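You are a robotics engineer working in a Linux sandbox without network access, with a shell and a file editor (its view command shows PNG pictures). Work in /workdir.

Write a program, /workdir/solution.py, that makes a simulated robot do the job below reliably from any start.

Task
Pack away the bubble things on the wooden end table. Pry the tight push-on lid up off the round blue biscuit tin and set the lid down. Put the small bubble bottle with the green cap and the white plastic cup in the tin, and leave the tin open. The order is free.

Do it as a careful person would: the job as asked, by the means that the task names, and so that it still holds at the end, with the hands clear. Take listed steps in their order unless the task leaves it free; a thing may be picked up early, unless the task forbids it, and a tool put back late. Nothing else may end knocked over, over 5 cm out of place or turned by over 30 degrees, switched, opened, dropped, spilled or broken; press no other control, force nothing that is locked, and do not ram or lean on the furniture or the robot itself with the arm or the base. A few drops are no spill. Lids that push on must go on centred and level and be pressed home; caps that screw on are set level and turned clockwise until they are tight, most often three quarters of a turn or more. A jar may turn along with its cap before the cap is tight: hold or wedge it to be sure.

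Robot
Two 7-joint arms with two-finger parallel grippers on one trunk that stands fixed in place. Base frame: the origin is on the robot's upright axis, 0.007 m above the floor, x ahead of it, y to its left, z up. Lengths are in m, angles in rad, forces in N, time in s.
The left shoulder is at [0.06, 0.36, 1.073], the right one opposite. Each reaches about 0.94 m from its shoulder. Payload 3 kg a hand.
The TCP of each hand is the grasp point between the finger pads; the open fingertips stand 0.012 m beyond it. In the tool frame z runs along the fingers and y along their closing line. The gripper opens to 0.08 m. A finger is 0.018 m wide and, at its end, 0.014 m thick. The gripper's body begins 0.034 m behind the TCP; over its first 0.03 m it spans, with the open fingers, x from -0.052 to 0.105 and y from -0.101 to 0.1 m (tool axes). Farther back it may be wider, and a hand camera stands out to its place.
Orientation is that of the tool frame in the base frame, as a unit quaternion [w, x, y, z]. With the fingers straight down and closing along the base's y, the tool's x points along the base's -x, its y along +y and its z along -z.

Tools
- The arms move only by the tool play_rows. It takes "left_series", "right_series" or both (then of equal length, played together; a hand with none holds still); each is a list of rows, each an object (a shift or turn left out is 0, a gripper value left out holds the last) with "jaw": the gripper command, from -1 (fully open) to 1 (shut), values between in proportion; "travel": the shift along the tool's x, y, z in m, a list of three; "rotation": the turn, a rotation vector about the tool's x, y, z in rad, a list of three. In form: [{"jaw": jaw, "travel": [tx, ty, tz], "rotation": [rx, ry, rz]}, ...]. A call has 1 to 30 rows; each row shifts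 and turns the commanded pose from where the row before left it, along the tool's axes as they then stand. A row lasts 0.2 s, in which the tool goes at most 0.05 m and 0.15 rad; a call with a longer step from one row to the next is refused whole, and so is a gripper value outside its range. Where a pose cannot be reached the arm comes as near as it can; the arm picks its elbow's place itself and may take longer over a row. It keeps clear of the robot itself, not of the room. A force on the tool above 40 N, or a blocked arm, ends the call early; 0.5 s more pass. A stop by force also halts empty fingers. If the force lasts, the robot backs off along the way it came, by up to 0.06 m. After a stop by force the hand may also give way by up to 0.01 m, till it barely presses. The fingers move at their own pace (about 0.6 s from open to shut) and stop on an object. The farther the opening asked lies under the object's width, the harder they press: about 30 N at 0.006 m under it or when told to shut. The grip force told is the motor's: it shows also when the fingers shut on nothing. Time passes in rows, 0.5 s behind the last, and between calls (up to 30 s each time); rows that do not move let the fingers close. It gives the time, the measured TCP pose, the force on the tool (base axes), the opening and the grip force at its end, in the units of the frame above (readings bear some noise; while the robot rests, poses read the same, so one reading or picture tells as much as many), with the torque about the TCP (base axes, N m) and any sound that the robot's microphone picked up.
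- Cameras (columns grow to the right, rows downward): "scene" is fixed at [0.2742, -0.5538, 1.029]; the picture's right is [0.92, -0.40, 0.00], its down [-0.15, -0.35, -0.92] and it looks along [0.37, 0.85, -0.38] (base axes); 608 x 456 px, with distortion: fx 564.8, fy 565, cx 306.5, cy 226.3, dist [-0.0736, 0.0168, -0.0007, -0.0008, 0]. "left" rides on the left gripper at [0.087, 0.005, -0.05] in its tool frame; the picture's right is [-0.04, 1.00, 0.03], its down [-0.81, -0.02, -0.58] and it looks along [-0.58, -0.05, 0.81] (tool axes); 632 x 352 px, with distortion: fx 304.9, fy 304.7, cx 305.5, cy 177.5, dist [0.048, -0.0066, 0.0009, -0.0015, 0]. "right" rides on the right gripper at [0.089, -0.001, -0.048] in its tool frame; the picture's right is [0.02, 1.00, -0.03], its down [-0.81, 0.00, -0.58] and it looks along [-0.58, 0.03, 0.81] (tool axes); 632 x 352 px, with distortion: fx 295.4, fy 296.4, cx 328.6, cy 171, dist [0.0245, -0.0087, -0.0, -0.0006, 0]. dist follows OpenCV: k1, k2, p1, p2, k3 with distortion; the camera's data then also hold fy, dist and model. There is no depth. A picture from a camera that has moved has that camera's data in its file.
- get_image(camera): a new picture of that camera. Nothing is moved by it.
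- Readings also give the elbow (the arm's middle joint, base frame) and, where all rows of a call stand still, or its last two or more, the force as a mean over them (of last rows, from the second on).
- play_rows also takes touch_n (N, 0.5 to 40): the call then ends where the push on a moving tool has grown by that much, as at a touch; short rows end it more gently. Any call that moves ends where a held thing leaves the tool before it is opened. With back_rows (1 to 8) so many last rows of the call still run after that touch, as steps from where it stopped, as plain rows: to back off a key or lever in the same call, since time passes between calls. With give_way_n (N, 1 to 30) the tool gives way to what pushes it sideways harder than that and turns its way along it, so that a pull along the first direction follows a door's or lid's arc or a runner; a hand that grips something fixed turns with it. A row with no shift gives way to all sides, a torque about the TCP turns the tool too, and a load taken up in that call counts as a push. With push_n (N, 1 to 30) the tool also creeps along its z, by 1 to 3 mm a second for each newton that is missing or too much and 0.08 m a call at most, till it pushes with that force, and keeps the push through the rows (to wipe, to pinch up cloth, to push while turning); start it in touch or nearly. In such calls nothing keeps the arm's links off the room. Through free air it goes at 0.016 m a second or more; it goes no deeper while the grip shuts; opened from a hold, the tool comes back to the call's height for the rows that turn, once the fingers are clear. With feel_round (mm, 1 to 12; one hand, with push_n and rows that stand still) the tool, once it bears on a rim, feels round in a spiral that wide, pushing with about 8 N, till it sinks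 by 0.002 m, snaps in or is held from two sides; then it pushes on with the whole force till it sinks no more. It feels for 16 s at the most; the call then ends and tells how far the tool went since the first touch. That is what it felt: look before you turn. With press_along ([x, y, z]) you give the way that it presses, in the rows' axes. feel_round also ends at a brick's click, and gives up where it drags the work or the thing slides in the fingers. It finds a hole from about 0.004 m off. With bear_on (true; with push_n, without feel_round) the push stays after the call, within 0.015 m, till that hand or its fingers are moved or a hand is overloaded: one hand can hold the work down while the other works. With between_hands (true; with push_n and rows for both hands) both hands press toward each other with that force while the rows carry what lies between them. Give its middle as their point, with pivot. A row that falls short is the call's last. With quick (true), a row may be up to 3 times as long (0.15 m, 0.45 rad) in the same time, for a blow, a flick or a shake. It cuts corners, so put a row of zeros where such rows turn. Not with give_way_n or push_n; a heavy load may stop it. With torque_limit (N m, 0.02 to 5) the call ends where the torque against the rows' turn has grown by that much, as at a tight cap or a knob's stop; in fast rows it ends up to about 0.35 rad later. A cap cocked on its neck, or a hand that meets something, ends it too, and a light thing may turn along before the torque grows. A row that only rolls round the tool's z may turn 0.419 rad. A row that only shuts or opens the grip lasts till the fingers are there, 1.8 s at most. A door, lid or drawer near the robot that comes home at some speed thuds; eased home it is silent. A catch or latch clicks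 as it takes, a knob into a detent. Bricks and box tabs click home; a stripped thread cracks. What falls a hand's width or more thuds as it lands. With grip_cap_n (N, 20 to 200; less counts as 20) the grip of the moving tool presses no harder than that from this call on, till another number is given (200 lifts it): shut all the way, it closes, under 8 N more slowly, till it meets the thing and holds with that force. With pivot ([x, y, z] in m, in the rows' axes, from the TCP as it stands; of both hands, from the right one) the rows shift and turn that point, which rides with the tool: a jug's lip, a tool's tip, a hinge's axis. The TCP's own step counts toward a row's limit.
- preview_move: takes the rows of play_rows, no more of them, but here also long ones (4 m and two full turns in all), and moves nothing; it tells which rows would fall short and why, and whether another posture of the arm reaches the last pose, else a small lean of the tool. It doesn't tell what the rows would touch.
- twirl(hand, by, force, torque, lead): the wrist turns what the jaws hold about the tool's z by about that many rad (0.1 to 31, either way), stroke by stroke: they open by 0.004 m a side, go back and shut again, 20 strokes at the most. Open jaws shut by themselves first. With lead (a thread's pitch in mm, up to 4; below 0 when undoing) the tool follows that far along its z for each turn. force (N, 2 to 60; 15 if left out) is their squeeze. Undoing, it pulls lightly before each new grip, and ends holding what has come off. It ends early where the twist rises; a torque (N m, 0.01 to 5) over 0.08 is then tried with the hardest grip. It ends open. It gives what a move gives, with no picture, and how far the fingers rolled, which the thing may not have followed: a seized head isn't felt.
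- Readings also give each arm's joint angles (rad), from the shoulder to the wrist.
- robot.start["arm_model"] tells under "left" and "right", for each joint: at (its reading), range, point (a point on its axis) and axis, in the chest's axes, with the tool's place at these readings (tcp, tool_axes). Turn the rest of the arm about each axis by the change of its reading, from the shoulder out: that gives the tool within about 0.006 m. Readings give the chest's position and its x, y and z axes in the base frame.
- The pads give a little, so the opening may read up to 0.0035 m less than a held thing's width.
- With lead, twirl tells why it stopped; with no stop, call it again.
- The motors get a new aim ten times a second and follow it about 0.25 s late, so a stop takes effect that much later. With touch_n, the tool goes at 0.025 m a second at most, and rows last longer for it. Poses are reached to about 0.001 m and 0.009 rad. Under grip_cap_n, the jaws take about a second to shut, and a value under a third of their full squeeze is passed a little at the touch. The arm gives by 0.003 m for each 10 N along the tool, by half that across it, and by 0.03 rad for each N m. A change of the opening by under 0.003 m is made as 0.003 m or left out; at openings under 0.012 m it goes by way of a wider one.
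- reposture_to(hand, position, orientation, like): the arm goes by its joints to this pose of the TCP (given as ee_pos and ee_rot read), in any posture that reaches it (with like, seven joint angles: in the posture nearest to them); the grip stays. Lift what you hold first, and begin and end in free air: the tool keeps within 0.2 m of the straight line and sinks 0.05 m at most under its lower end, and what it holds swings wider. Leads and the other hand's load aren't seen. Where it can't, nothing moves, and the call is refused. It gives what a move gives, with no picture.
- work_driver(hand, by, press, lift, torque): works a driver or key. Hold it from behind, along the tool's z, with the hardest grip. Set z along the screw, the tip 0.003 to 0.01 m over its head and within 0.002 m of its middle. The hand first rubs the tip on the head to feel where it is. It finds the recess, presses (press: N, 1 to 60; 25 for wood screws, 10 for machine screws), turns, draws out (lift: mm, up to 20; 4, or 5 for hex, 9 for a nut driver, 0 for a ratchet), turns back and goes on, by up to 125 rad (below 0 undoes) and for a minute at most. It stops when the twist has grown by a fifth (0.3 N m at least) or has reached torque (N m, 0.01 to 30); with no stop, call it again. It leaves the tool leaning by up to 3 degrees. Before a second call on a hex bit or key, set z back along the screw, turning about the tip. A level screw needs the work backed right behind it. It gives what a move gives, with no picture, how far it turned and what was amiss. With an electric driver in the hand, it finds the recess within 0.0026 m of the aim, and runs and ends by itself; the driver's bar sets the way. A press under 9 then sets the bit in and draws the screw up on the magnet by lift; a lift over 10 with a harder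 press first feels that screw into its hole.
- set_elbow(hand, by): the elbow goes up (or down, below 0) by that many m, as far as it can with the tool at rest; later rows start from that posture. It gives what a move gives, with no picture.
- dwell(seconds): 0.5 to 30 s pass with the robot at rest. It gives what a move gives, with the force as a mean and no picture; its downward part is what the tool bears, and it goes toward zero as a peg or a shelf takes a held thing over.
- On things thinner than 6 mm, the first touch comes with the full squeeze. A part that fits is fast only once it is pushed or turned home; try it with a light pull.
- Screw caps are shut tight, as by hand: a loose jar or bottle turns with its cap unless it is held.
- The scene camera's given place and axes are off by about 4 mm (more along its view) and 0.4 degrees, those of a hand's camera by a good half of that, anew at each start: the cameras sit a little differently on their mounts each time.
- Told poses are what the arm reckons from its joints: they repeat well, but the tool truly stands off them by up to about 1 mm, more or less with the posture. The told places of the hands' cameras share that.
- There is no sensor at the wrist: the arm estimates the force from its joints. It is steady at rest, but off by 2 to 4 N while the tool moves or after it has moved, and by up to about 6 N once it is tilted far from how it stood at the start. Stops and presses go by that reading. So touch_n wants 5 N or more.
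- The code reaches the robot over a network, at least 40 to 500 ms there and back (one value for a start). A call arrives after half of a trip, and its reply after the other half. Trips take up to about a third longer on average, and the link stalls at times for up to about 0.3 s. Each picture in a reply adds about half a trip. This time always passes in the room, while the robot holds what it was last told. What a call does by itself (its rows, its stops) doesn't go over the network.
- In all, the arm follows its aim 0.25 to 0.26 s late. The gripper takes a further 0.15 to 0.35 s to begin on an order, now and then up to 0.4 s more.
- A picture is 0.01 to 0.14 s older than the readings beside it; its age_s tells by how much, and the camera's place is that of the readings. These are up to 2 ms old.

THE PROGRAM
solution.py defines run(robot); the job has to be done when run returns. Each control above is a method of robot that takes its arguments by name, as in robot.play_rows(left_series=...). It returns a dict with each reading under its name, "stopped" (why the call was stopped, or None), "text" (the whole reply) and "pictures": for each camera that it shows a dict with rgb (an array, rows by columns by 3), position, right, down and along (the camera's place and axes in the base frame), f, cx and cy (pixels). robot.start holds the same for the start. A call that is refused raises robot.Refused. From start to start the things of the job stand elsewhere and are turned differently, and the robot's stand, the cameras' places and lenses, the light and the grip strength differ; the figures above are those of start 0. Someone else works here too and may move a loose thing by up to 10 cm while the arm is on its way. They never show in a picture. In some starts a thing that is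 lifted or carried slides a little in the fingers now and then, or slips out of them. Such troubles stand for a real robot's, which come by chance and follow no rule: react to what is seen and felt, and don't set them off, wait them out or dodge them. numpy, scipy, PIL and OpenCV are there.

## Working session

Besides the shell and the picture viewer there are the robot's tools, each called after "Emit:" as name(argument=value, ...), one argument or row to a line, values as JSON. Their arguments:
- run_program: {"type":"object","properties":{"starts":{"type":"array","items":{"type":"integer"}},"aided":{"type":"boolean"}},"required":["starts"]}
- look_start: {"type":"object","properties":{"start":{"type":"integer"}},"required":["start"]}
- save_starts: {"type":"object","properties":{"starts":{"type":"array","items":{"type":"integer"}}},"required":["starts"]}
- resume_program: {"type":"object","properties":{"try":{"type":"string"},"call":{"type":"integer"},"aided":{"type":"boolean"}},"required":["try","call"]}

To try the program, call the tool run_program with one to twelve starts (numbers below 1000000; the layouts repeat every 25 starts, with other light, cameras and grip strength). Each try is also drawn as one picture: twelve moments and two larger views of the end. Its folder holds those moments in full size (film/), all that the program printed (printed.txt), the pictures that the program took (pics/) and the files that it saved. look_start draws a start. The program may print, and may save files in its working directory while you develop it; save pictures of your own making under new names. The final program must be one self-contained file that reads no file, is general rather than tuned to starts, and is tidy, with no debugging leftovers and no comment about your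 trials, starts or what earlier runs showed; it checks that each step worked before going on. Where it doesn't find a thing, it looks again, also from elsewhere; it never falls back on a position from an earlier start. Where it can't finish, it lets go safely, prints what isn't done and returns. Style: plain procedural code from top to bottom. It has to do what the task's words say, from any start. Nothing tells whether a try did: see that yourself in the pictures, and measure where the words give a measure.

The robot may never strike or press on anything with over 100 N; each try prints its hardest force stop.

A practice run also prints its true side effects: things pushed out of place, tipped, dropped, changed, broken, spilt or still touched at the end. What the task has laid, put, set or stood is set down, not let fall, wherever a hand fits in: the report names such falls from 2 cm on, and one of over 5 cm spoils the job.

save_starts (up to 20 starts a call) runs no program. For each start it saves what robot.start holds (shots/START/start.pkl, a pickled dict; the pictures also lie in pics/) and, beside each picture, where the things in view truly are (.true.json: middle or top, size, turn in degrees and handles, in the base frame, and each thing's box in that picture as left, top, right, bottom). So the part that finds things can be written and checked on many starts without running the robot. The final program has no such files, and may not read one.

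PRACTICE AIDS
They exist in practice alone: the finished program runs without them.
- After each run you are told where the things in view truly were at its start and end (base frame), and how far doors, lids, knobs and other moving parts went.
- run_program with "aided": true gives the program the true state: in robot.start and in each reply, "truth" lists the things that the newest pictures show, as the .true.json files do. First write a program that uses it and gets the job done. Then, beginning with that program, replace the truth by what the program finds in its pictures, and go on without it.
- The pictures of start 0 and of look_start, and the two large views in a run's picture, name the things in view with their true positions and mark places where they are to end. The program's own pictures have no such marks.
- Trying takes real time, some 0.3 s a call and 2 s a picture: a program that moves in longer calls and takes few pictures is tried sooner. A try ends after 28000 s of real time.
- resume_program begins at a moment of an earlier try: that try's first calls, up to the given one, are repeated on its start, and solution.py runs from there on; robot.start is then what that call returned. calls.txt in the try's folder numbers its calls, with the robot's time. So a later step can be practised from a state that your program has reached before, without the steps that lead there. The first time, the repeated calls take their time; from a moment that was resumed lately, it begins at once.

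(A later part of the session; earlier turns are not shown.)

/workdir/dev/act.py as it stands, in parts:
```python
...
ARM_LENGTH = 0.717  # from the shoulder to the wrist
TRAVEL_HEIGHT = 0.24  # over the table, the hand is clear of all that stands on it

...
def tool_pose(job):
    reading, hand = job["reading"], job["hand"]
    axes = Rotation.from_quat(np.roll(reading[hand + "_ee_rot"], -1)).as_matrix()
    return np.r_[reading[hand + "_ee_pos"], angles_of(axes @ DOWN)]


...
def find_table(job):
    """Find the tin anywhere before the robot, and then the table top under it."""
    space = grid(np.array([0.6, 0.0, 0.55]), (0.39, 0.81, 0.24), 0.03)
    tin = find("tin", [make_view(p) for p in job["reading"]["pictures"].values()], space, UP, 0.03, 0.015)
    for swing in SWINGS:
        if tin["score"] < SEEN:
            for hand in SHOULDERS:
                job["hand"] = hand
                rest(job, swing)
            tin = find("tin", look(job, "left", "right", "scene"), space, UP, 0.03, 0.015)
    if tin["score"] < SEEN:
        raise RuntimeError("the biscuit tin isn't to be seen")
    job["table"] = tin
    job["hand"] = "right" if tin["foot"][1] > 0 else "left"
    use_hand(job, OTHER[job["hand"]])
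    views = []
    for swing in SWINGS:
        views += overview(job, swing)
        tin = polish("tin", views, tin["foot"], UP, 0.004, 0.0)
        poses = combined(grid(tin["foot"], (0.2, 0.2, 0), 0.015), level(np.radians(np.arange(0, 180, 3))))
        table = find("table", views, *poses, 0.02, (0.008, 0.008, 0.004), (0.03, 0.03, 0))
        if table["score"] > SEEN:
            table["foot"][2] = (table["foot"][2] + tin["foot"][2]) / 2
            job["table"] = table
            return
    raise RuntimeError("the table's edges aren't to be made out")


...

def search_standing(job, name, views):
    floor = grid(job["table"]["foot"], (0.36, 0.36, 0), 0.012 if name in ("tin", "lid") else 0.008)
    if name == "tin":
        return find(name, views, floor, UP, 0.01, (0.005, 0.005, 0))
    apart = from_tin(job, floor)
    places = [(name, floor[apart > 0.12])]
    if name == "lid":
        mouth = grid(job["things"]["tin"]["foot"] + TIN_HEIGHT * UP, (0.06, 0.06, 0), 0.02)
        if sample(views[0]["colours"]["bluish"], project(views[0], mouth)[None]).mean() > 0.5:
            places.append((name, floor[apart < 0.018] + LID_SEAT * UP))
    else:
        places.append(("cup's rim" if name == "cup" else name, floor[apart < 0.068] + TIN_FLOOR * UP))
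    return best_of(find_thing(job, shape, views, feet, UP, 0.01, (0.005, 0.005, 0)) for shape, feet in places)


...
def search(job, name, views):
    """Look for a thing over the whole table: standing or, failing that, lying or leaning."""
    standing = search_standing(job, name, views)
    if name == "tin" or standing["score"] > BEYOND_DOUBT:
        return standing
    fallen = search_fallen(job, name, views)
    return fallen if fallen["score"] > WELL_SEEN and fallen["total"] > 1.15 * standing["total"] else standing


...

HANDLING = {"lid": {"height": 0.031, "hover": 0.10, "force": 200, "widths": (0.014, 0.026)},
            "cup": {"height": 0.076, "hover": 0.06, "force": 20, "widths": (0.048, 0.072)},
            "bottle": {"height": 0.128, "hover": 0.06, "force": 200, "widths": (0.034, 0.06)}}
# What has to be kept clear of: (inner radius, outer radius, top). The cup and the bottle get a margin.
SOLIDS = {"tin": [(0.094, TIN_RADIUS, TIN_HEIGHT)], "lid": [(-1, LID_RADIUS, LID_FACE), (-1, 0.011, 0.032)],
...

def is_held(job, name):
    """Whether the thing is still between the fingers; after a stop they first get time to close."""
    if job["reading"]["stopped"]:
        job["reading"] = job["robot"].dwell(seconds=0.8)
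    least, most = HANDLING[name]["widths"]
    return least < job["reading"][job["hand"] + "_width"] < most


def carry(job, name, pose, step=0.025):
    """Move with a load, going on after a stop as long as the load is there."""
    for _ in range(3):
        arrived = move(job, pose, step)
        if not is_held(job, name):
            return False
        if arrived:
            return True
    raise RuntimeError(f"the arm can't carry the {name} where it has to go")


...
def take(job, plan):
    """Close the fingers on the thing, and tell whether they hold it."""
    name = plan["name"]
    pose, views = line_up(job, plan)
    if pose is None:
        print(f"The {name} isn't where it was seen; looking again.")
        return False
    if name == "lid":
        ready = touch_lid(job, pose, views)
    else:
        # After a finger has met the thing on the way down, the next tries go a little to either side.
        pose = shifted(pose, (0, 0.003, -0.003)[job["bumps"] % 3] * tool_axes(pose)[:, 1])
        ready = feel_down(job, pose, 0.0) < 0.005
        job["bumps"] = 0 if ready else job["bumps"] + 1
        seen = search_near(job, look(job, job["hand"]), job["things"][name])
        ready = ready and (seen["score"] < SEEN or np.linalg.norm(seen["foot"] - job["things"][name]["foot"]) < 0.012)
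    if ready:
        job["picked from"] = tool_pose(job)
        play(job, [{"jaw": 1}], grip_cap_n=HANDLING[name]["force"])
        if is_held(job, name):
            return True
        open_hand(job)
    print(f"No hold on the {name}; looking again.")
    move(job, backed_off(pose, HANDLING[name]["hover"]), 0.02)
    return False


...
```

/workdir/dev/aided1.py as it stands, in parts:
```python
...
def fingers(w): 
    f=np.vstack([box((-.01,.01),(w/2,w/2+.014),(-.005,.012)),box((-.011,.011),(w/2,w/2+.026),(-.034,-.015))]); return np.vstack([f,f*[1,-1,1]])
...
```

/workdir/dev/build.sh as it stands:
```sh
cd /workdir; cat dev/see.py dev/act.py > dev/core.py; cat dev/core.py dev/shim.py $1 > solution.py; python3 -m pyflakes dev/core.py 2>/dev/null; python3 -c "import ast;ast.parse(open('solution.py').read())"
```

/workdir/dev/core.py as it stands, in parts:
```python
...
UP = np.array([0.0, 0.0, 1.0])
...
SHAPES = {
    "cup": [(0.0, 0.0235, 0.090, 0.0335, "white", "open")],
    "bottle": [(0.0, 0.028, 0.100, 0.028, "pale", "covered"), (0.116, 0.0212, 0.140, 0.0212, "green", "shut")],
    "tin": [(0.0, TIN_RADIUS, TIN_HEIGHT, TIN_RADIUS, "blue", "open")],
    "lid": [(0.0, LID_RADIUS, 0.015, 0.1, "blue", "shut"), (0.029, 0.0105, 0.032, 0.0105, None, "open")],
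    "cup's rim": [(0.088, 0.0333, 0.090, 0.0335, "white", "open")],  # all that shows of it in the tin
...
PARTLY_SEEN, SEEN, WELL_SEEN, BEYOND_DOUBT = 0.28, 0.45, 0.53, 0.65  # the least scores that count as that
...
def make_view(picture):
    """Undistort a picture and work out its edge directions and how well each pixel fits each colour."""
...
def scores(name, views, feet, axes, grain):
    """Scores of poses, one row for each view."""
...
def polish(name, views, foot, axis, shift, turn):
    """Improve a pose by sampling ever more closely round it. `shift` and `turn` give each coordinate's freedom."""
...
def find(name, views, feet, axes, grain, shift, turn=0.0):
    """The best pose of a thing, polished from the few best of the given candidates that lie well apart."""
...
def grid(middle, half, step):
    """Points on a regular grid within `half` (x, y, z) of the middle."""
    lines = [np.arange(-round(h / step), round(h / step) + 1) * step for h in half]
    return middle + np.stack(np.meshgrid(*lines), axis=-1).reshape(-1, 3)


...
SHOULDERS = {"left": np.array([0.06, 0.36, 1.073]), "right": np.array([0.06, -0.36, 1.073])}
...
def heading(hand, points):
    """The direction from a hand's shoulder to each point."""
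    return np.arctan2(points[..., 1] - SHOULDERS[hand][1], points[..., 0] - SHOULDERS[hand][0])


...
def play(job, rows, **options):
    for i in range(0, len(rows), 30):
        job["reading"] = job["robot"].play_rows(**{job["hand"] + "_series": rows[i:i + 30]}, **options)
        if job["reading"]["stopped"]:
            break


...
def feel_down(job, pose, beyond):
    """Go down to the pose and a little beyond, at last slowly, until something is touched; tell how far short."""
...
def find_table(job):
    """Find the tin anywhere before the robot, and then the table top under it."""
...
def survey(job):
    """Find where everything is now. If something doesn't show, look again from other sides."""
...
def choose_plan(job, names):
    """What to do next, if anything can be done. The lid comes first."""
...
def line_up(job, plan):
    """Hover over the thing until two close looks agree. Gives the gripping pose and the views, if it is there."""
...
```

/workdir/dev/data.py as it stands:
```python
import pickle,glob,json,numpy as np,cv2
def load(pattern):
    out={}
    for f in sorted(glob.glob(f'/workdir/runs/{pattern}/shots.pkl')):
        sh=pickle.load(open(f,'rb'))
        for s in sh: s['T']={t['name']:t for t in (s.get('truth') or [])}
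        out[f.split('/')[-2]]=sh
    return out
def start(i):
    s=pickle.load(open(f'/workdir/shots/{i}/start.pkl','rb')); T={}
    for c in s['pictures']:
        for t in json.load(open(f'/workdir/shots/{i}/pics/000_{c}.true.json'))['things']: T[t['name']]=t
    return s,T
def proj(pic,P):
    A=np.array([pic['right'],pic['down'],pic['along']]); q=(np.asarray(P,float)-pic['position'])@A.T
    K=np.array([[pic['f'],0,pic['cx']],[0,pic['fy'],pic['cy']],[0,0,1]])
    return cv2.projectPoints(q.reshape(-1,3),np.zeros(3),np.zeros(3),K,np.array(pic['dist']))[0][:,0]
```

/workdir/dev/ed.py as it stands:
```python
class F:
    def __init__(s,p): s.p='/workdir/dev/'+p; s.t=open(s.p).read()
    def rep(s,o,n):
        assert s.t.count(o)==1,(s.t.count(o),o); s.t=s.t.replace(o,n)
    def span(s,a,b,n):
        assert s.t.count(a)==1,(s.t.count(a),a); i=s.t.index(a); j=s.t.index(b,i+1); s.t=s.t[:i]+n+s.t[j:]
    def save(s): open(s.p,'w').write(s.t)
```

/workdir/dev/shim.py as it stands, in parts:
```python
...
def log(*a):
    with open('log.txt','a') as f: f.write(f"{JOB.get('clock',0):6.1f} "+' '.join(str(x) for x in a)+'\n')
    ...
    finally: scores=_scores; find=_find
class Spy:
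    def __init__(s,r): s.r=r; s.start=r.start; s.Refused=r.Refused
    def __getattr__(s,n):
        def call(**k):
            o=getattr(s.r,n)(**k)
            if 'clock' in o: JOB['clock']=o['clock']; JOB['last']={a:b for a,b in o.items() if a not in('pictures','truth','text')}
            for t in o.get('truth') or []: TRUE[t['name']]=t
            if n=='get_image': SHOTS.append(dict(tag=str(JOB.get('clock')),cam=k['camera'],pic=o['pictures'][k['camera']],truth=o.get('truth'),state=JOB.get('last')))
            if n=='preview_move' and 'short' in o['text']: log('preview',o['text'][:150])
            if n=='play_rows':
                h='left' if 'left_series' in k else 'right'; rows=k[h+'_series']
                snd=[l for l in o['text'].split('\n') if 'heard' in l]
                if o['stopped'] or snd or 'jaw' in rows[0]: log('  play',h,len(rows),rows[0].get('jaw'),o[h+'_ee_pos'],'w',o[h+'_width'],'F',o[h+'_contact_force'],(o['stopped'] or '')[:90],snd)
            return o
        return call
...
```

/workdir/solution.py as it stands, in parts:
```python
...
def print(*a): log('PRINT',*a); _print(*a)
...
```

View /workdir/runs/025_start509/film.png

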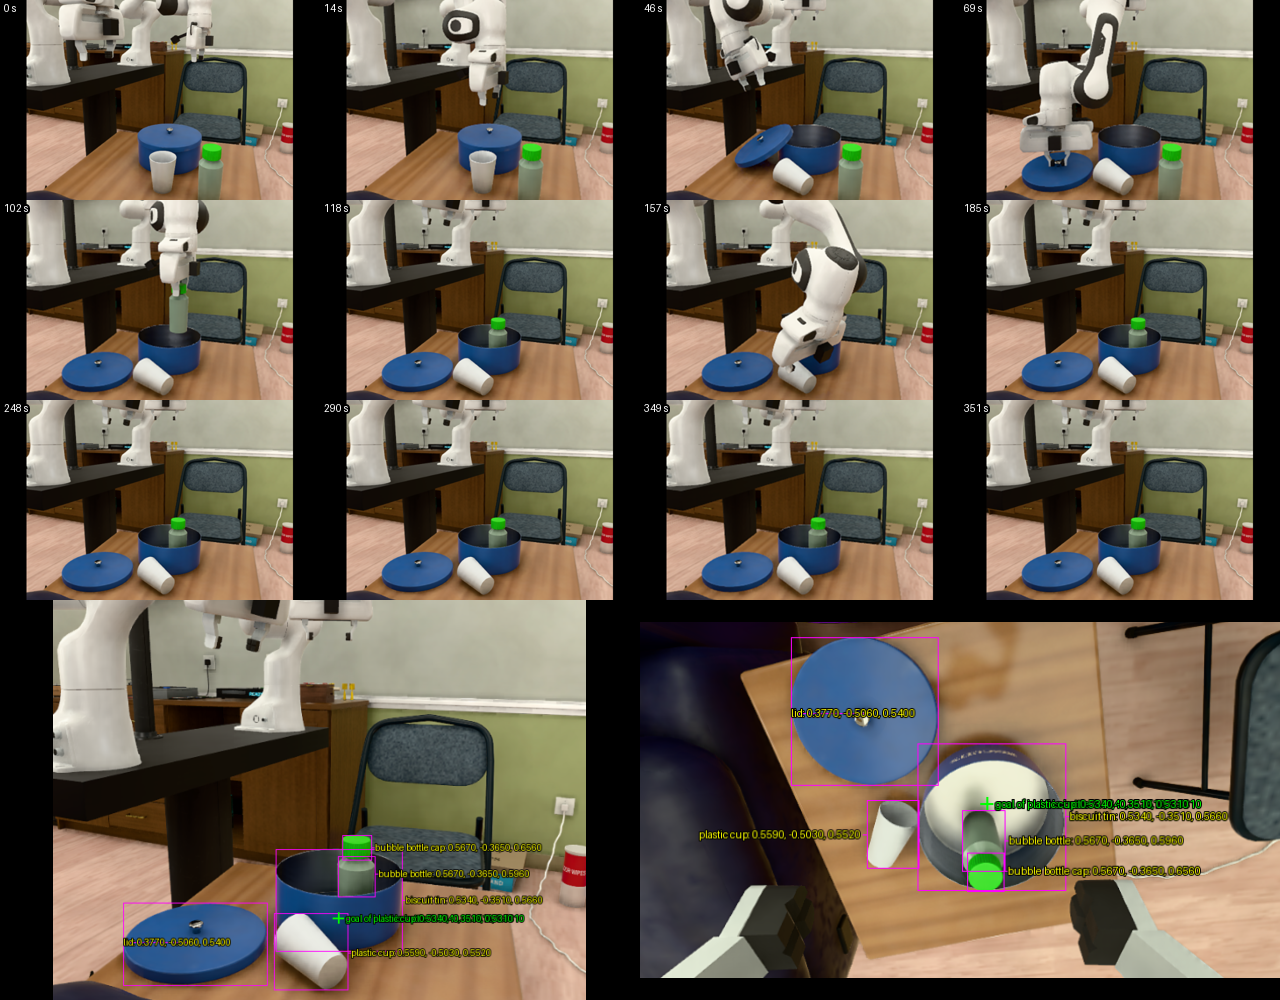

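```bash
cd /workdir; grep 'play\|DROP\|feel' runs/025_start509/log.txt | cut -c1-150 | sed -n '4,7p;17,60p'; awk '$2>30&&$2<39 || $2>129&&$2<137 || $2>153 && $2<158' runs/025_start509/calls.txt | tr '\n' ';'; printf 'def run(robot):\n    robot.dwell(seconds=0.5)\n' > solution.py
```

```text
  31.7 DROP lid 0.47329685407277233
  34.1   play right 1 -1 [0.4816, -0.4398, 0.6865] w 0.0798 F [0.4, 1.8, 2.0]  []
  55.2   play right 30 None [0.3947, -0.4233, 0.5999] w 0.0798 F [0.0, -0.1, -1.2] stopped in row 27 (right hand): the force on the tool changed by as
  55.2 feel [ 0.395 -0.424  0.602 -1.941  0.18   0.32 ] short -0.0023
 130.6 feel [ 0.588 -0.525  0.556 -0.324  0.638 -0.   ] short -0.0001
 132.8   play right 1 1 [0.5882, -0.5249, 0.5563] w 0.0475 F [0.3, 1.1, 1.6]  []
 134.0   play right 1 -1 [0.5882, -0.5249, 0.5562] w 0.0802 F [0.4, 1.3, 1.6]  []
 152.5 feel [ 0.589 -0.512  0.55  -0.414  0.369 -0.   ] short -0.0008
 154.5   play right 1 1 [0.5888, -0.5111, 0.549] w 0.0471 F [0.1, 0.7, 1.8]  []
 155.8   play right 1 -1 [0.5888, -0.5111, 0.549] w 0.0802 F [0.3, 0.5, 1.9]  []
 175.0 feel [ 0.589 -0.513  0.55  -0.434  0.375 -0.   ] short 0.0001
 177.1   play right 1 1 [0.5886, -0.5125, 0.5501] w 0.0467 F [0.5, 1.0, 2.9]  []
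 178.3   play right 1 -1 [0.5885, -0.5125, 0.5501] w 0.0798 F [0.1, 1.1, 2.8]  []
 197.1 feel [ 0.59  -0.515  0.557 -0.446  0.375 -0.   ] short 0.0012
 199.3   play right 1 1 [0.5911, -0.5146, 0.5583] w 0.0456 F [-0.5, 0.3, 0.1]  ['heard: crack']
 200.6   play right 1 -1 [0.5911, -0.5146, 0.5584] w 0.0798 F [-0.5, 0.5, 0.1]  []
 219.2 feel [ 0.587 -0.514  0.55  -0.462  0.374 -0.   ] short 0.0005
 238.3 feel [ 0.587 -0.515  0.55  -0.462  0.373 -0.   ] short -0.0007
 240.3   play right 1 1 [0.5877, -0.5156, 0.5493] w 0.046 F [0.3, 0.4, 1.2]  []
 241.6   play right 1 -1 [0.5877, -0.5156, 0.5493] w 0.0798 F [0.5, 0.5, 1.2]  []
 260.7 feel [ 0.588 -0.52   0.557 -0.487  0.371 -0.   ] short 0.0007
 263.0   play right 1 1 [0.5879, -0.5195, 0.558] w 0.0456 F [0.3, 1.1, 5.1]  []
 264.2   play right 1 -1 [0.588, -0.5194, 0.5573] w 0.0802 F [1.7, 0.6, 2.0]  []
 283.2 feel [ 0.587 -0.521  0.557 -0.521  0.374 -0.   ] short 0.0009
 302.0 feel [ 0.584 -0.52   0.55  -0.523  0.375 -0.   ] short 0.0000
 304.3   play right 1 1 [0.5843, -0.5192, 0.5499] w 0.0456 F [0.5, 1.5, 1.3]  []
 305.6   play right 1 -1 [0.5843, -0.5192, 0.5499] w 0.0802 F [0.1, 1.4, 1.5]  []
 324.4 feel [ 0.585 -0.522  0.557 -0.544  0.369 -0.   ] short -0.0001
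 343.6 feel [ 0.583 -0.52   0.55  -0.54   0.37  -0.   ] short -0.0002
26 31.7 s play_rows;27 33.3 s dwell;28 34.1 s play_rows;29 35.2 s play_rows;30 37.0 s play_rows;31 37.9 s play_rows;32 38.1 s get_image;33 38.3 s get_image;34 38.5 s get_image;93 130.6 s play_rows;94 130.7 s get_image;95 132.8 s play_rows;96 134.0 s play_rows;97 135.3 s play_rows;98 136.7 s play_rows;112 154.5 s play_rows;113 155.8 s play_rows;114 157.2 s play_rows;
```

Emit:
resume_program(
  try="025_start509",
  call=36,
  aided=true,
)

```text
start 509: the program ran to its end; ended at 47 s after 1 calls; force stops 0; side effects: none; picture: runs/026_start509/film.png
truly, at the start (base frame, m): biscuit tin middle [0.535, -0.349, 0.566], turned -90.0 degrees; bubble bottle middle [0.7, -0.509, 0.592], turned -100.0 degrees; plastic cup middle [0.578, -0.506, 0.569], turned -138.0 degrees; lid middle [0.535, -0.349, 0.612], turned -90.0 degrees; bubble bottle cap middle [0.7, -0.509, 0.652], turned -100.0 degrees
truly, at the end (base frame, m): biscuit tin middle [0.534, -0.351, 0.566], turned -90.0 degrees; bubble bottle middle [0.7, -0.509, 0.592], turned -100.0 degrees; plastic cup middle [0.557, -0.511, 0.552], turned -120.0 degrees; lid middle [0.404, -0.417, 0.587], turned -98.0 degrees; bubble bottle cap middle [0.7, -0.509, 0.652], turned -100.0 degrees; end table middle [0.541, -0.399, 0.259], turned -83.0 degrees
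```

```bash
cd /workdir; grep -l crack runs/*/log.txt runs/*/printed.txt; cat > dev/x_crack.py <<'E'

def run(robot):
    job = {"robot": robot, "reading": robot.start, "hand": "left", "table": None, "things": {}, "unseen": [],
           "set down": set(), "picked from": None, "bumps": 0, "misses": [], "dead ends": set(),
           "bearings": {hand: heading(hand, np.array(robot.start[hand + "_ee_pos"])) for hand in SHOULDERS}}
    find_table(job)
    for _ in range(3):
        survey(job); job['things']['lid']['foot']=job['things']['lid']['foot']+[0,1,0]
        plan=choose_plan(job,['cup']); pose,_=line_up(job,plan)
        if pose is not None: break
    feel_down(job,pose,0); h=job['hand']; o=[]
    for cap in (20,20,20,20,20,20,23,26,30,200):
        play(job,[{'jaw':1}],grip_cap_n=cap); r=job['reading']
        o.append(f"{cap}:{1000*r[h+'_width']:.1f}/{r[h+'_grip_force']:.0f}"+(' CRACK' if 'crack' in r['text'] else ''))
        play(job,[{'jaw':-1}])
    print(*o)
E
cat dev/core.py dev/x_crack.py > solution.py
```

```text
runs/025_start509/log.txt
```

Emit:
run_program(
  starts=[509,500,501,502,503,504],
  aided=true,
)

```text
start 509: the program ran to its end; ended at 52 s after 38 calls; force stops 0; side effects: plastic cup broken; picture: runs/027_start509/film.png
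truly, at the start (base frame, m): biscuit tin middle [0.535, -0.349, 0.566], turned -90.0 degrees; bubble bottle middle [0.7, -0.509, 0.592], turned -100.0 degrees; plastic cup middle [0.578, -0.506, 0.569], turned -138.0 degrees; lid middle [0.535, -0.349, 0.612], turned -90.0 degrees; bubble bottle cap middle [0.7, -0.509, 0.652], turned -100.0 degrees
truly, at the end (base frame, m): biscuit tin middle [0.535, -0.349, 0.566], turned -90.0 degrees; bubble bottle middle [0.7, -0.509, 0.592], turned -100.0 degrees; plastic cup middle [0.58, -0.509, 0.569], turned -133.0 degrees; bubble bottle cap middle [0.7, -0.509, 0.652], turned -100.0 degrees; lid middle [0.535, -0.349, 0.612], turned -90.0 degrees; end table middle [0.541, -0.399, 0.259], turned -83.0 degrees
truly, parts that move: recliner sofa door side release lever turns from 0 (shut) to 35 (open) degrees: -0 at the start, -0 to -0 on the way, -0 at the end
20:58.9/20 20:57.4/20 CRACK 20:56.6/21 20:56.2/21 20:55.9/22 20:55.9/22 23:55.9/22 26:55.9/22 30:55.9/21 200:55.9/22

start 500: the program ran to its end; ended at 67 s after 37 calls; force stops 0; side effects: none; picture: runs/027_start500/film.png
truly, at the start (base frame, m): biscuit tin middle [0.641, 0.21, 0.565], turned -40.0 degrees; bubble bottle middle [0.579, 0.061, 0.591], turned -77.0 degrees; plastic cup middle [0.65, -0.053, 0.568], turned -81.0 degrees; bubble bottle cap middle [0.579, 0.061, 0.651], turned -77.0 degrees; lid middle [0.641, 0.21, 0.611], turned -40.0 degrees
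truly, at the end (base frame, m): biscuit tin middle [0.641, 0.21, 0.565], turned -40.0 degrees; bubble bottle middle [0.579, 0.061, 0.591], turned -77.0 degrees; plastic cup middle [0.649, -0.053, 0.568], turned -80.0 degrees; bubble bottle cap middle [0.579, 0.061, 0.651], turned -77.0 degrees; lid middle [0.641, 0.21, 0.611], turned -40.0 degrees; end table middle [0.683, 0.183, 0.258], turned -33.0 degrees
20:61.6/18 20:61.7/16 20:61.9/17 20:61.7/16 20:61.6/18 20:61.7/17 23:61.5/21 26:58.5/24 30:57.2/26 200:57.1/26

start 501: the program ran to its end; ended at 50 s after 38 calls; force stops 0; side effects: none; picture: runs/027_start501/film.png
truly, at the start (base frame, m): biscuit tin middle [0.618, 0.15, 0.581], turned -49.0 degrees; bubble bottle middle [0.69, -0.025, 0.607], turned -136.0 degrees; plastic cup middle [0.636, -0.137, 0.584], turned -59.0 degrees; bubble bottle cap middle [0.69, -0.025, 0.667], turned -136.0 degrees; lid middle [0.618, 0.15, 0.627], turned -49.0 degrees
truly, at the end (base frame, m): biscuit tin middle [0.618, 0.15, 0.581], turned -49.0 degrees; bubble bottle middle [0.69, -0.025, 0.607], turned -136.0 degrees; plastic cup middle [0.634, -0.139, 0.584], turned -59.0 degrees; bubble bottle cap middle [0.69, -0.025, 0.667], turned -136.0 degrees; lid middle [0.618, 0.15, 0.627], turned -49.0 degrees; end table middle [0.655, 0.116, 0.274], turned -42.0 degrees
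20:63.1/18 20:62.7/18 20:63.1/18 20:63.1/18 20:62.7/19 20:63.1/18 23:60.9/22 26:59.7/23 30:59.7/22 200:59.3/24

start 502: the program ran to its end; ended at 50 s after 38 calls; force stops 0; side effects: plastic cup broken; picture: runs/027_start502/film.png
truly, at the start (base frame, m): biscuit tin middle [0.604, 0.137, 0.575], turned -44.0 degrees; bubble bottle middle [0.554, -0.023, 0.6], turned 172.0 degrees; plastic cup middle [0.645, -0.119, 0.578], turned -94.0 degrees; lid middle [0.604, 0.137, 0.62], turned -44.0 degrees; bubble bottle cap middle [0.554, -0.023, 0.66], turned 172.0 degrees
truly, at the end (base frame, m): biscuit tin middle [0.604, 0.137, 0.575], turned -44.0 degrees; bubble bottle middle [0.554, -0.023, 0.6], turned 172.0 degrees; plastic cup middle [0.644, -0.12, 0.578], turned -90.0 degrees; bubble bottle cap middle [0.554, -0.023, 0.66], turned 172.0 degrees; lid middle [0.604, 0.137, 0.62], turned -44.0 degrees; end table middle [0.644, 0.106, 0.267], turned -37.0 degrees
20:62.7/19 20:62.7/19 20:62.9/18 20:62.7/19 20:62.7/19 20:62.5/19 23:62.5/19 26:62.1/22 30:61.0/26 200:56.6/32 CRACK

start 503: the program ran to its end; ended at 54 s after 38 calls; force stops 0; side effects: none; picture: runs/027_start503/film.png
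truly, at the start (base frame, m): biscuit tin middle [0.575, 0.19, 0.569], turned -41.0 degrees; bubble bottle middle [0.784, 0.047, 0.595], turned 103.0 degrees; plastic cup middle [0.634, -0.075, 0.572], turned -145.0 degrees; lid middle [0.575, 0.19, 0.615], turned -41.0 degrees; bubble bottle cap middle [0.784, 0.047, 0.655], turned 103.0 degrees
truly, at the end (base frame, m): biscuit tin middle [0.575, 0.19, 0.569], turned -41.0 degrees; bubble bottle middle [0.784, 0.047, 0.595], turned 103.0 degrees; plastic cup middle [0.633, -0.074, 0.572], turned -144.0 degrees; bubble bottle cap middle [0.784, 0.047, 0.655], turned 103.0 degrees; lid middle [0.575, 0.19, 0.615], turned -41.0 degrees; end table middle [0.616, 0.162, 0.262], turned -34.0 degrees
20:61.1/18 20:61.1/18 20:61.1/19 20:61.1/18 20:61.1/19 20:60.9/18 23:60.5/23 26:60.6/24 30:60.1/25 200:60.1/25

start 504: the program ran to its end; ended at 54 s after 37 calls; force stops 0; side effects: plastic cup broken; picture: runs/027_start504/film.png
truly, at the start (base frame, m): biscuit tin middle [0.615, 0.166, 0.565], turned -47.0 degrees; bubble bottle middle [0.66, 0.006, 0.591], turned -106.0 degrees; plastic cup middle [0.585, -0.028, 0.568], turned 50.0 degrees; bubble bottle cap middle [0.66, 0.006, 0.651], turned -106.0 degrees; lid middle [0.615, 0.166, 0.611], turned -47.0 degrees
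truly, at the end (base frame, m): biscuit tin middle [0.615, 0.166, 0.565], turned -47.0 degrees; bubble bottle middle [0.66, 0.006, 0.591], turned -106.0 degrees; plastic cup middle [0.585, -0.031, 0.568], turned 49.0 degrees; bubble bottle cap middle [0.66, 0.006, 0.651], turned -106.0 degrees; lid middle [0.615, 0.166, 0.611], turned -47.0 degrees; end table middle [0.653, 0.134, 0.258], turned -40.0 degrees
20:62.1/16 20:62.1/15 20:62.1/16 20:62.1/18 20:61.9/16 20:62.1/16 23:61.8/18 26:60.8/20 30:56.6/27 CRACK 200:53.9/27
```

```bash
cd /workdir; grep -h 'play .* 1 1 ' runs/*/log.txt | grep -o 'w 0.0[56][0-9]*' | awk '{printf "%.1f\n",$2*1000}' | sort -n | uniq -c | awk '{printf "%s:%s ",$2,$1}'; python3 - <<'E'
p='/workdir/dev/x_crack.py'; t=open(p).read()
i=t.index('    for cap in')
t=t[:i]+'''    def ask(w):
        play(job,[{'jaw':1-w/40}],grip_cap_n=20); r=job['reading']
        o.append(f"{w}:{1000*r[h+'_width']:.1f}/{r[h+'_grip_force']:.0f}"+(' CRACK' if 'crack' in r['text'] else ''))
        r=robot.dwell(seconds=1); o[-1]+=f",{r[h+'_grip_force']:.0f}"
    for ws in ((69,66,63),(68,65,62),(67,64,61),(63,60),(65,62)):
        for w in ws: ask(w)
        play(job,[{'jaw':-1}]); o.append('|')
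    print(*o)
'''
open(p,'w').write(t)
E
cat dev/core.py dev/x_crack.py > solution.py
```

```text
50.3:1 51.2:1 61.0:2 61.2:1 61.4:1 61.5:5 61.6:5 61.7:2 61.8:1 61.9:8 62.0:2 62.1:3 62.2:1 62.3:6 62.4:7 62.5:5 62.6:2 62.7:3 62.8:1 62.9:4 63.0:1 63.1:3 63.2:3 63.4:3 64.2:1 
```

Emit:
run_program(
  starts=[509,501,503,504],
  aided=true,
)

```text
start 509: the program ran to its end; ended at 66 s after 49 calls; force stops 0; side effects: none; picture: runs/028_start509/film.png
truly, at the start (base frame, m): biscuit tin middle [0.535, -0.349, 0.566], turned -90.0 degrees; bubble bottle middle [0.7, -0.509, 0.592], turned -100.0 degrees; plastic cup middle [0.578, -0.506, 0.569], turned -138.0 degrees; lid middle [0.535, -0.349, 0.612], turned -90.0 degrees; bubble bottle cap middle [0.7, -0.509, 0.652], turned -100.0 degrees
truly, at the end (base frame, m): biscuit tin middle [0.535, -0.349, 0.566], turned -90.0 degrees; bubble bottle middle [0.7, -0.509, 0.592], turned -100.0 degrees; plastic cup middle [0.578, -0.507, 0.569], turned -135.0 degrees; bubble bottle cap middle [0.7, -0.509, 0.652], turned -100.0 degrees; lid middle [0.535, -0.349, 0.612], turned -90.0 degrees; end table middle [0.541, -0.399, 0.259], turned -83.0 degrees
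truly, parts that move: recliner sofa door side release lever turns from 0 (shut) to 35 (open) degrees: -0 at the start, -0 to -0 on the way, -0 at the end
69:69.2/0,0 66:66.1/0,0 63:64.2/4,4 | 68:68.0/0,0 65:61.9/16,1 62:63.8/4,5 | 67:66.9/0,0 64:64.6/2,2 61:63.1/8,7 | 63:64.2/3,2 60:62.7/9,10 | 65:65.0/0,0 62:63.5/5,6 |

start 501: the program ran to its end; ended at 65 s after 48 calls; force stops 0; side effects: none; picture: runs/028_start501/film.png
truly, at the start (base frame, m): biscuit tin middle [0.618, 0.15, 0.581], turned -49.0 degrees; bubble bottle middle [0.69, -0.025, 0.607], turned -136.0 degrees; plastic cup middle [0.636, -0.137, 0.584], turned -59.0 degrees; bubble bottle cap middle [0.69, -0.025, 0.667], turned -136.0 degrees; lid middle [0.618, 0.15, 0.627], turned -49.0 degrees
truly, at the end (base frame, m): biscuit tin middle [0.618, 0.15, 0.581], turned -49.0 degrees; bubble bottle middle [0.69, -0.025, 0.607], turned -136.0 degrees; plastic cup middle [0.633, -0.138, 0.584], turned -59.0 degrees; bubble bottle cap middle [0.69, -0.025, 0.667], turned -136.0 degrees; lid middle [0.618, 0.15, 0.627], turned -49.0 degrees; end table middle [0.655, 0.116, 0.274], turned -42.0 degrees
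69:69.0/0,0 66:66.5/1,1 63:64.9/6,6 | 68:67.8/0,0 65:65.6/2,2 62:64.3/8,8 | 67:67.2/0,0 64:65.5/4,4 61:64.3/9,9 | 63:64.8/7,6 60:63.8/12,12 | 65:65.8/3,2 62:64.3/9,8 |

start 503: the program ran to its end; ended at 72 s after 49 calls; force stops 0; side effects: none; picture: runs/028_start503/film.png
truly, at the start (base frame, m): biscuit tin middle [0.575, 0.19, 0.569], turned -41.0 degrees; bubble bottle middle [0.784, 0.047, 0.595], turned 103.0 degrees; plastic cup middle [0.634, -0.075, 0.572], turned -145.0 degrees; lid middle [0.575, 0.19, 0.615], turned -41.0 degrees; bubble bottle cap middle [0.784, 0.047, 0.655], turned 103.0 degrees
truly, at the end (base frame, m): biscuit tin middle [0.575, 0.19, 0.569], turned -41.0 degrees; bubble bottle middle [0.784, 0.047, 0.595], turned 103.0 degrees; plastic cup middle [0.634, -0.075, 0.572], turned -144.0 degrees; bubble bottle cap middle [0.784, 0.047, 0.655], turned 103.0 degrees; lid middle [0.575, 0.19, 0.615], turned -41.0 degrees; end table middle [0.616, 0.162, 0.262], turned -34.0 degrees
69:69.0/0,0 66:66.0/0,0 63:63.7/2,2 | 68:67.7/0,0 65:64.6/0,0 62:63.3/4,4 | 67:67.0/0,0 64:64.1/0,0 61:62.7/6,7 | 63:60.9/20,20 60:62.5/8,7 | 65:65.5/0,0 62:62.8/2,3 |

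start 504: the program ran to its end; ended at 72 s after 48 calls; force stops 0; side effects: none; picture: runs/028_start504/film.png
truly, at the start (base frame, m): biscuit tin middle [0.615, 0.166, 0.565], turned -47.0 degrees; bubble bottle middle [0.66, 0.006, 0.591], turned -106.0 degrees; plastic cup middle [0.585, -0.028, 0.568], turned 50.0 degrees; bubble bottle cap middle [0.66, 0.006, 0.651], turned -106.0 degrees; lid middle [0.615, 0.166, 0.611], turned -47.0 degrees
truly, at the end (base frame, m): biscuit tin middle [0.615, 0.166, 0.565], turned -47.0 degrees; bubble bottle middle [0.66, 0.006, 0.591], turned -106.0 degrees; plastic cup middle [0.583, -0.03, 0.568], turned 49.0 degrees; bubble bottle cap middle [0.66, 0.006, 0.651], turned -106.0 degrees; lid middle [0.615, 0.166, 0.611], turned -47.0 degrees; end table middle [0.653, 0.134, 0.258], turned -40.0 degrees
69:69.1/0,0 66:66.2/0,0 63:63.8/6,7 | 68:68.0/0,0 65:64.5/4,4 62:63.5/10,9 | 67:67.5/0,0 64:64.6/4,3 61:62.7/12,13 | 63:63.7/11,0 60:61.8/8,8 | 65:64.8/0,0 62:62.6/5,4 |
```

```bash
cd /workdir && python3 - <<'E'
import sys; sys.path.insert(0,'dev')
from ed import F
a=F('act.py')
a.span('HANDLING = {','# What has to be kept','''HANDLING = {"lid": {"height": 0.031, "hover": 0.10, "widths": (0.014, 0.026)},
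            "cup": {"height": 0.076, "hover": 0.06, "widths": (0.042, 0.072)},
            "bottle": {"height": 0.128, "hover": 0.06, "widths": (0.034, 0.06)}}
''')
a.span('def is_held(job, name):','def carry(','''def close_hand(job, name, grip):
    """Shut the fingers. The thin cup would crack, so on it they close in steps, only until they press lightly."""
    job["picked from"] = tool_pose(job)
    if name != "cup":
        play(job, [{"jaw": 1}], grip_cap_n=200)
        return
    low, r_low, high, r_high = SHAPES[name][0][:4]
    for squeeze in (0.004, 0.0075, 0.011):
        opening = 2 * np.interp(grip[0], (low, high), (r_low, r_high)) - squeeze
        play(job, [{"jaw": float(1 - 2 * opening / FULL_OPENING)}] + 4 * [{"travel": [0, 0, 0]}], grip_cap_n=20)
        if job["reading"][job["hand"] + "_grip_force"] > 7:
            break


def is_held(job, name):
    """Whether the thing is still between the fingers; after a stop they first get time to close."""
    if job["reading"]["stopped"]:
        job["reading"] = job["robot"].dwell(seconds=0.8)
    reading, hand, (least, most) = job["reading"], job["hand"], HANDLING[name]["widths"]
    return least < reading[hand + "_width"] < most and reading[hand + "_grip_force"] > 1.5


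''')
a.rep('''        job["picked from"] = tool_pose(job)
        play(job, [{"jaw": 1}], grip_cap_n=HANDLING[name]["force"])
''','''        close_hand(job, name, plan["grip"])
''')
a.rep('''TRAVEL_HEIGHT = 0.24''','''FULL_OPENING = 0.08
TRAVEL_HEIGHT = 0.24''')
a.save()
s=F('shim.py')
s.rep("'w',o[h+'_width'],","'w',o[h+'_width'],'g',o[h+'_grip_force'],")
s.rep("class Spy:","""_ih=is_held
def is_held(job,name):
    r=_ih(job,name)
    if name=='cup': log('HELD',r,job['reading'][job['hand']+'_width'],job['reading'][job['hand']+'_grip_force'])
    return r
class Spy:""")
s.save()
E
bash dev/build.sh; python3 dev/mc.py plain 25; grep -h "PLAN \['lid', 'cup', 'bottle'\] ('lid'" runs/01[1345]*/log.txt runs/025*/log.txt | grep -o "'0\.0[0-9]*')" | sort | uniq -c | tr '\n' ' '; cut -c1-200 runs/025_start504/log.txt | grep 'search\|PLAN'
```

```text
  0 | lid>tab l   0  20 10 | cup>tin l   8  20 18 | bot>tin l   0  20 18
  1 | lid>tab l   0  20 10 | cup>tin l   8  19 18 | bot>tin l   0  20 18
  2 | lid>tab l   0  20 10 | cup>tin l   8  19 18 | bot>tin l   0  20 18
  3 | lid>tab l   0  20 19 | cup>tin l   8  20 18 | bot>tin l   8  20 18
  4 | lid>tab l   0  20 10 | cup>tin l  16  14 11 | bot>tin l   0  20 18
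  5 | lid>tab l   0  20 11 | cup>tin r -32  13 12 | bot>tin r   0  20 18
  6 | lid>tab l   0  20 19 | cup>tin l   8  20 18 | bot>tin l   8  20 18
  7 | lid>tab l -12  20 10 | cup>tin r   8  20 14 | bot>tin l   0  20 18
  8 | lid>tab l  12  20 17 | cup>tin r   0  20 16 | bot>tin r   0  20 18
  9 | lid>tab r   0  20 19 | cup>tin r -12  20 19 | bot>tin r   0  20 18
 10 | lid>tab l   0  20 11 | cup>tin r   0  20 16 | bot>tin l   0  20 18
 11 | lid>tab l   0  20 10 | cup>tin l   8  20 18 | bot>tin l   8  20 18
 12 | lid>tab l   0  20 10 | cup>tin l   8  20 18 | bot>tin l   0  20 18
 13 | lid>tab l   0  20 10 | cup>tin l   8  20 18 | bot>tin l   0  20 18
 14 | lid>tab l   0  20 11 | cup>tin l   8  20 18 | bot>tin l  16  20 18
 15 | lid>tab l   0  20 10 | cup>tin l   8  20 18 | bot>tin r   0  20 18
 16 | lid>tab l -12  20 10 | cup>tin r   8  20 14 | bot>tin l   0  20 18
 17 | lid>tab l   0  20 10 | cup>tin l   8  20 18 | bot>tin l   0  20 18
 18 | lid>tab l   0  20  9 | bot>tin l   0  20 20 | cup>tin l   8  20 11
 19 | lid>tab l   0  20  9 | cup>tin l   8  20 18 | bot>tin r   0  20 18
 20 | lid>tab l   0  20 10 | cup>tin l   8  20 18 | bot>tin l   8  20 18
 21 | lid>tab l   0  20 10 | cup>tin r   0  20 16 | bot>tin r   8  20 18
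 22 | lid>tab l  12  20 17 | cup>tin l   8  20 18 | bot>tin l   0  20 18
 23 | lid>tab l   0  20 14 | cup>tin l   8  18 18 | bot>tin l   0  20 18
 24 | lid>tab l   0  20 11 | cup>tin r   8  16 18 | bot>tin r   0  20 18
{'FAIL': 0, '>lie': 0, 'bot>tab': 0, 'cup>tab': 0} 25
      3 '0.008')       7 '0.009')       8 '0.010')       9 '0.011')       6 '0.012')       1 '0.013')       1 '0.015')       5 '0.017')       5 '0.019')   10.1 search 3 tin [0.615 0.163 0.521] ax [0. 0. 1.] score 0.83 total 2.40 ERR [ 0.5 -3.4 -1.2] tilt 0 0.3s
  10.1 search 3 lid [0.615 0.163 0.592] ax [0. 0. 1.] score 0.89 total 2.54 ERR [ 0.1 -3.3 -2.7] tilt 0 0.5s
  10.1 search 3 bottle [0.658 0.002 0.521] ax [0. 0. 1.] score 0.70 total 1.94 ERR [-1.7 -3.6 -1.7] tilt 0 0.5s
  10.1 search 3 cup [ 0.585 -0.032  0.521] ax [0. 0. 1.] score 0.83 total 2.36 ERR [ 0.4 -3.6 -1.7] tilt 0 0.3s
  10.1 PLAN ['lid', 'cup', 'bottle'] ('lid', 'the table', '1.0', 'left', 0, 0.0, '[ 0.615  0.163  0.623 -0.349  0.     0.   ]', '0.020', '[ 0.428  0.074  0.552 -0.698  0.     0.   ]', '0.009') table [
  41.4 search 3 tin [0.484 0.099 0.523] ax [0. 0. 1.] score 0.52 total 1.40 ERR [-130.5  -65.3    0.7] tilt 0 0.3s
  41.4 search 3 lid [0.485 0.099 0.567] ax [-0.444 -0.198  0.874] score 0.86 total 2.48 ERR [ 0.2 -3.1 -4.7] tilt 28 1.3s
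  41.4 search 3 bottle [0.658 0.003 0.523] ax [0. 0. 1.] score 0.69 total 1.90 ERR [-2.1 -3.1  0.2] tilt 0 0.5s
  41.4 search 3 cup [ 0.585 -0.032  0.523] ax [0. 0. 1.] score 0.80 total 2.36 ERR [-0.1 -3.7  0.2] tilt 0 0.3s
  41.4 PLAN ['lid', 'cup', 'bottle'] None table [0.652 0.13  0.523] 0.76 0.1s
```

```bash
cd /workdir && cat dev/data.py | head -40; cat > dev/t15.py <<'E'
import sys,pickle,glob; sys.path.insert(0,'/workdir/dev')
from core import *
np.set_printoptions(precision=3,suppress=True,linewidth=200)
for d in sorted(glob.glob('/workdir/runs/025*')):
    S=pickle.load(open(d+'/shots.pkl','rb'))
    t=float([l for l in open(d+'/log.txt') if 'DROP' in l][0].split()[0])
    s=[x for x in S if float(x['tag'])>t][:3]
    V=[make_view(x['pic']) for x in s]; T={t['name']:t for x in s for t in x['truth']}
    c=np.array([*T['biscuit tin']['centre'][:2],T['biscuit tin']['foot_top_z'][0]])
    a=polish('tin',V,c,UP,(.004,.004,0),0.)
    fl=grid(c,(.3,.3,0),.012); b=find('tin',V,fl[np.linalg.norm(fl-c,axis=1)>.04],UP,.01,(.005,.005,0))
    print(d[-3:],scores('tin',V,a['foot'][None],UP,.003)[:,0],'%.2f'%a['total'],'other',b['foot']-c,'%.2f'%b['total'])
E
python3 dev/t15.py
```

```text
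import pickle,glob,json,numpy as np,cv2
def load(pattern):
    out={}
    for f in sorted(glob.glob(f'/workdir/runs/{pattern}/shots.pkl')):
        sh=pickle.load(open(f,'rb'))
        for s in sh: s['T']={t['name']:t for t in (s.get('truth') or [])}
        out[f.split('/')[-2]]=sh
    return out
def start(i):
    s=pickle.load(open(f'/workdir/shots/{i}/start.pkl','rb')); T={}
    for c in s['pictures']:
        for t in json.load(open(f'/workdir/shots/{i}/pics/000_{c}.true.json'))['things']: T[t['name']]=t
    return s,T
def proj(pic,P):
    A=np.array([pic['right'],pic['down'],pic['along']]); q=(np.asarray(P,float)-pic['position'])@A.T
    K=np.array([[pic['f'],0,pic['cx']],[0,pic['fy'],pic['cy']],[0,0,1]])
    return cv2.projectPoints(q.reshape(-1,3),np.zeros(3),np.zeros(3),K,np.array(pic['dist']))[0][:,0]
500 [0.395 0.61  0.545] 1.55 other [ 0.011  0.055 -0.   ] 1.27
501 [0.266 0.785 0.516] 1.57 other [ 0.017  0.029 -0.   ] 0.76
502 [0.526 0.727 0.483] 1.74 other [-0.006 -0.004  0.   ] 1.61
503 [0.52  0.846 0.463] 1.83 other [ 0.001 -0.006  0.   ] 1.69
504 [0.463 0.502 0.301] 1.27 other [-0.13  -0.065 -0.   ] 1.40
507 [0.373 0.692 0.773] 1.84 other [ 0.006  0.045 -0.   ] 1.78
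509 [0.441 0.564 0.399] 1.40 other [-0.115 -0.058  0.   ] 1.06
512 [0.562 0.558 0.208] 1.33 other [-0.014 -0.008  0.   ] 1.30
```

```bash
cd /workdir && python3 - <<'E'
import sys; sys.path.insert(0,'dev')
from ed import F
a=F('act.py')
a.rep('''            table["foot"][2] = (table["foot"][2] + tin["foot"][2]) / 2
            job["table"] = table
''','''            table["foot"][2] = tin["foot"][2] = (table["foot"][2] + tin["foot"][2]) / 2
            job["table"], job["things"]["tin"] = table, tin
''')
a.rep('''def search_standing(job, name, views):
    floor = grid(job["table"]["foot"], (0.36, 0.36, 0), 0.012 if name in ("tin", "lid") else 0.008)
    if name == "tin":
        return find(name, views, floor, UP, 0.01, (0.005, 0.005, 0))
''','''def search_tin(job, views):
    """As a leaning lid can pass for the tin, the tin counts as moved only if it shows much better elsewhere."""
    as_before = polish("tin", views, job["things"]["tin"]["foot"], UP, (0.004, 0.004, 0), 0.0)
    anywhere = find("tin", views, grid(job["table"]["foot"], (0.36, 0.36, 0), 0.012), UP, 0.01, (0.005, 0.005, 0))
    return anywhere if anywhere["total"] > as_before["total"] + 0.4 else as_before


def search_standing(job, name, views):
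    floor = grid(job["table"]["foot"], (0.36, 0.36, 0), 0.012 if name == "lid" else 0.008)
''')
a.rep('''    standing = search_standing(job, name, views)
    if name == "tin" or standing["score"] > BEYOND_DOUBT:''','''    if name == "tin":
        return search_tin(job, views)
    standing = search_standing(job, name, views)
    if standing["score"] > BEYOND_DOUBT:''')
a.save()
E
bash dev/build.sh
```

```text
(no output)
```

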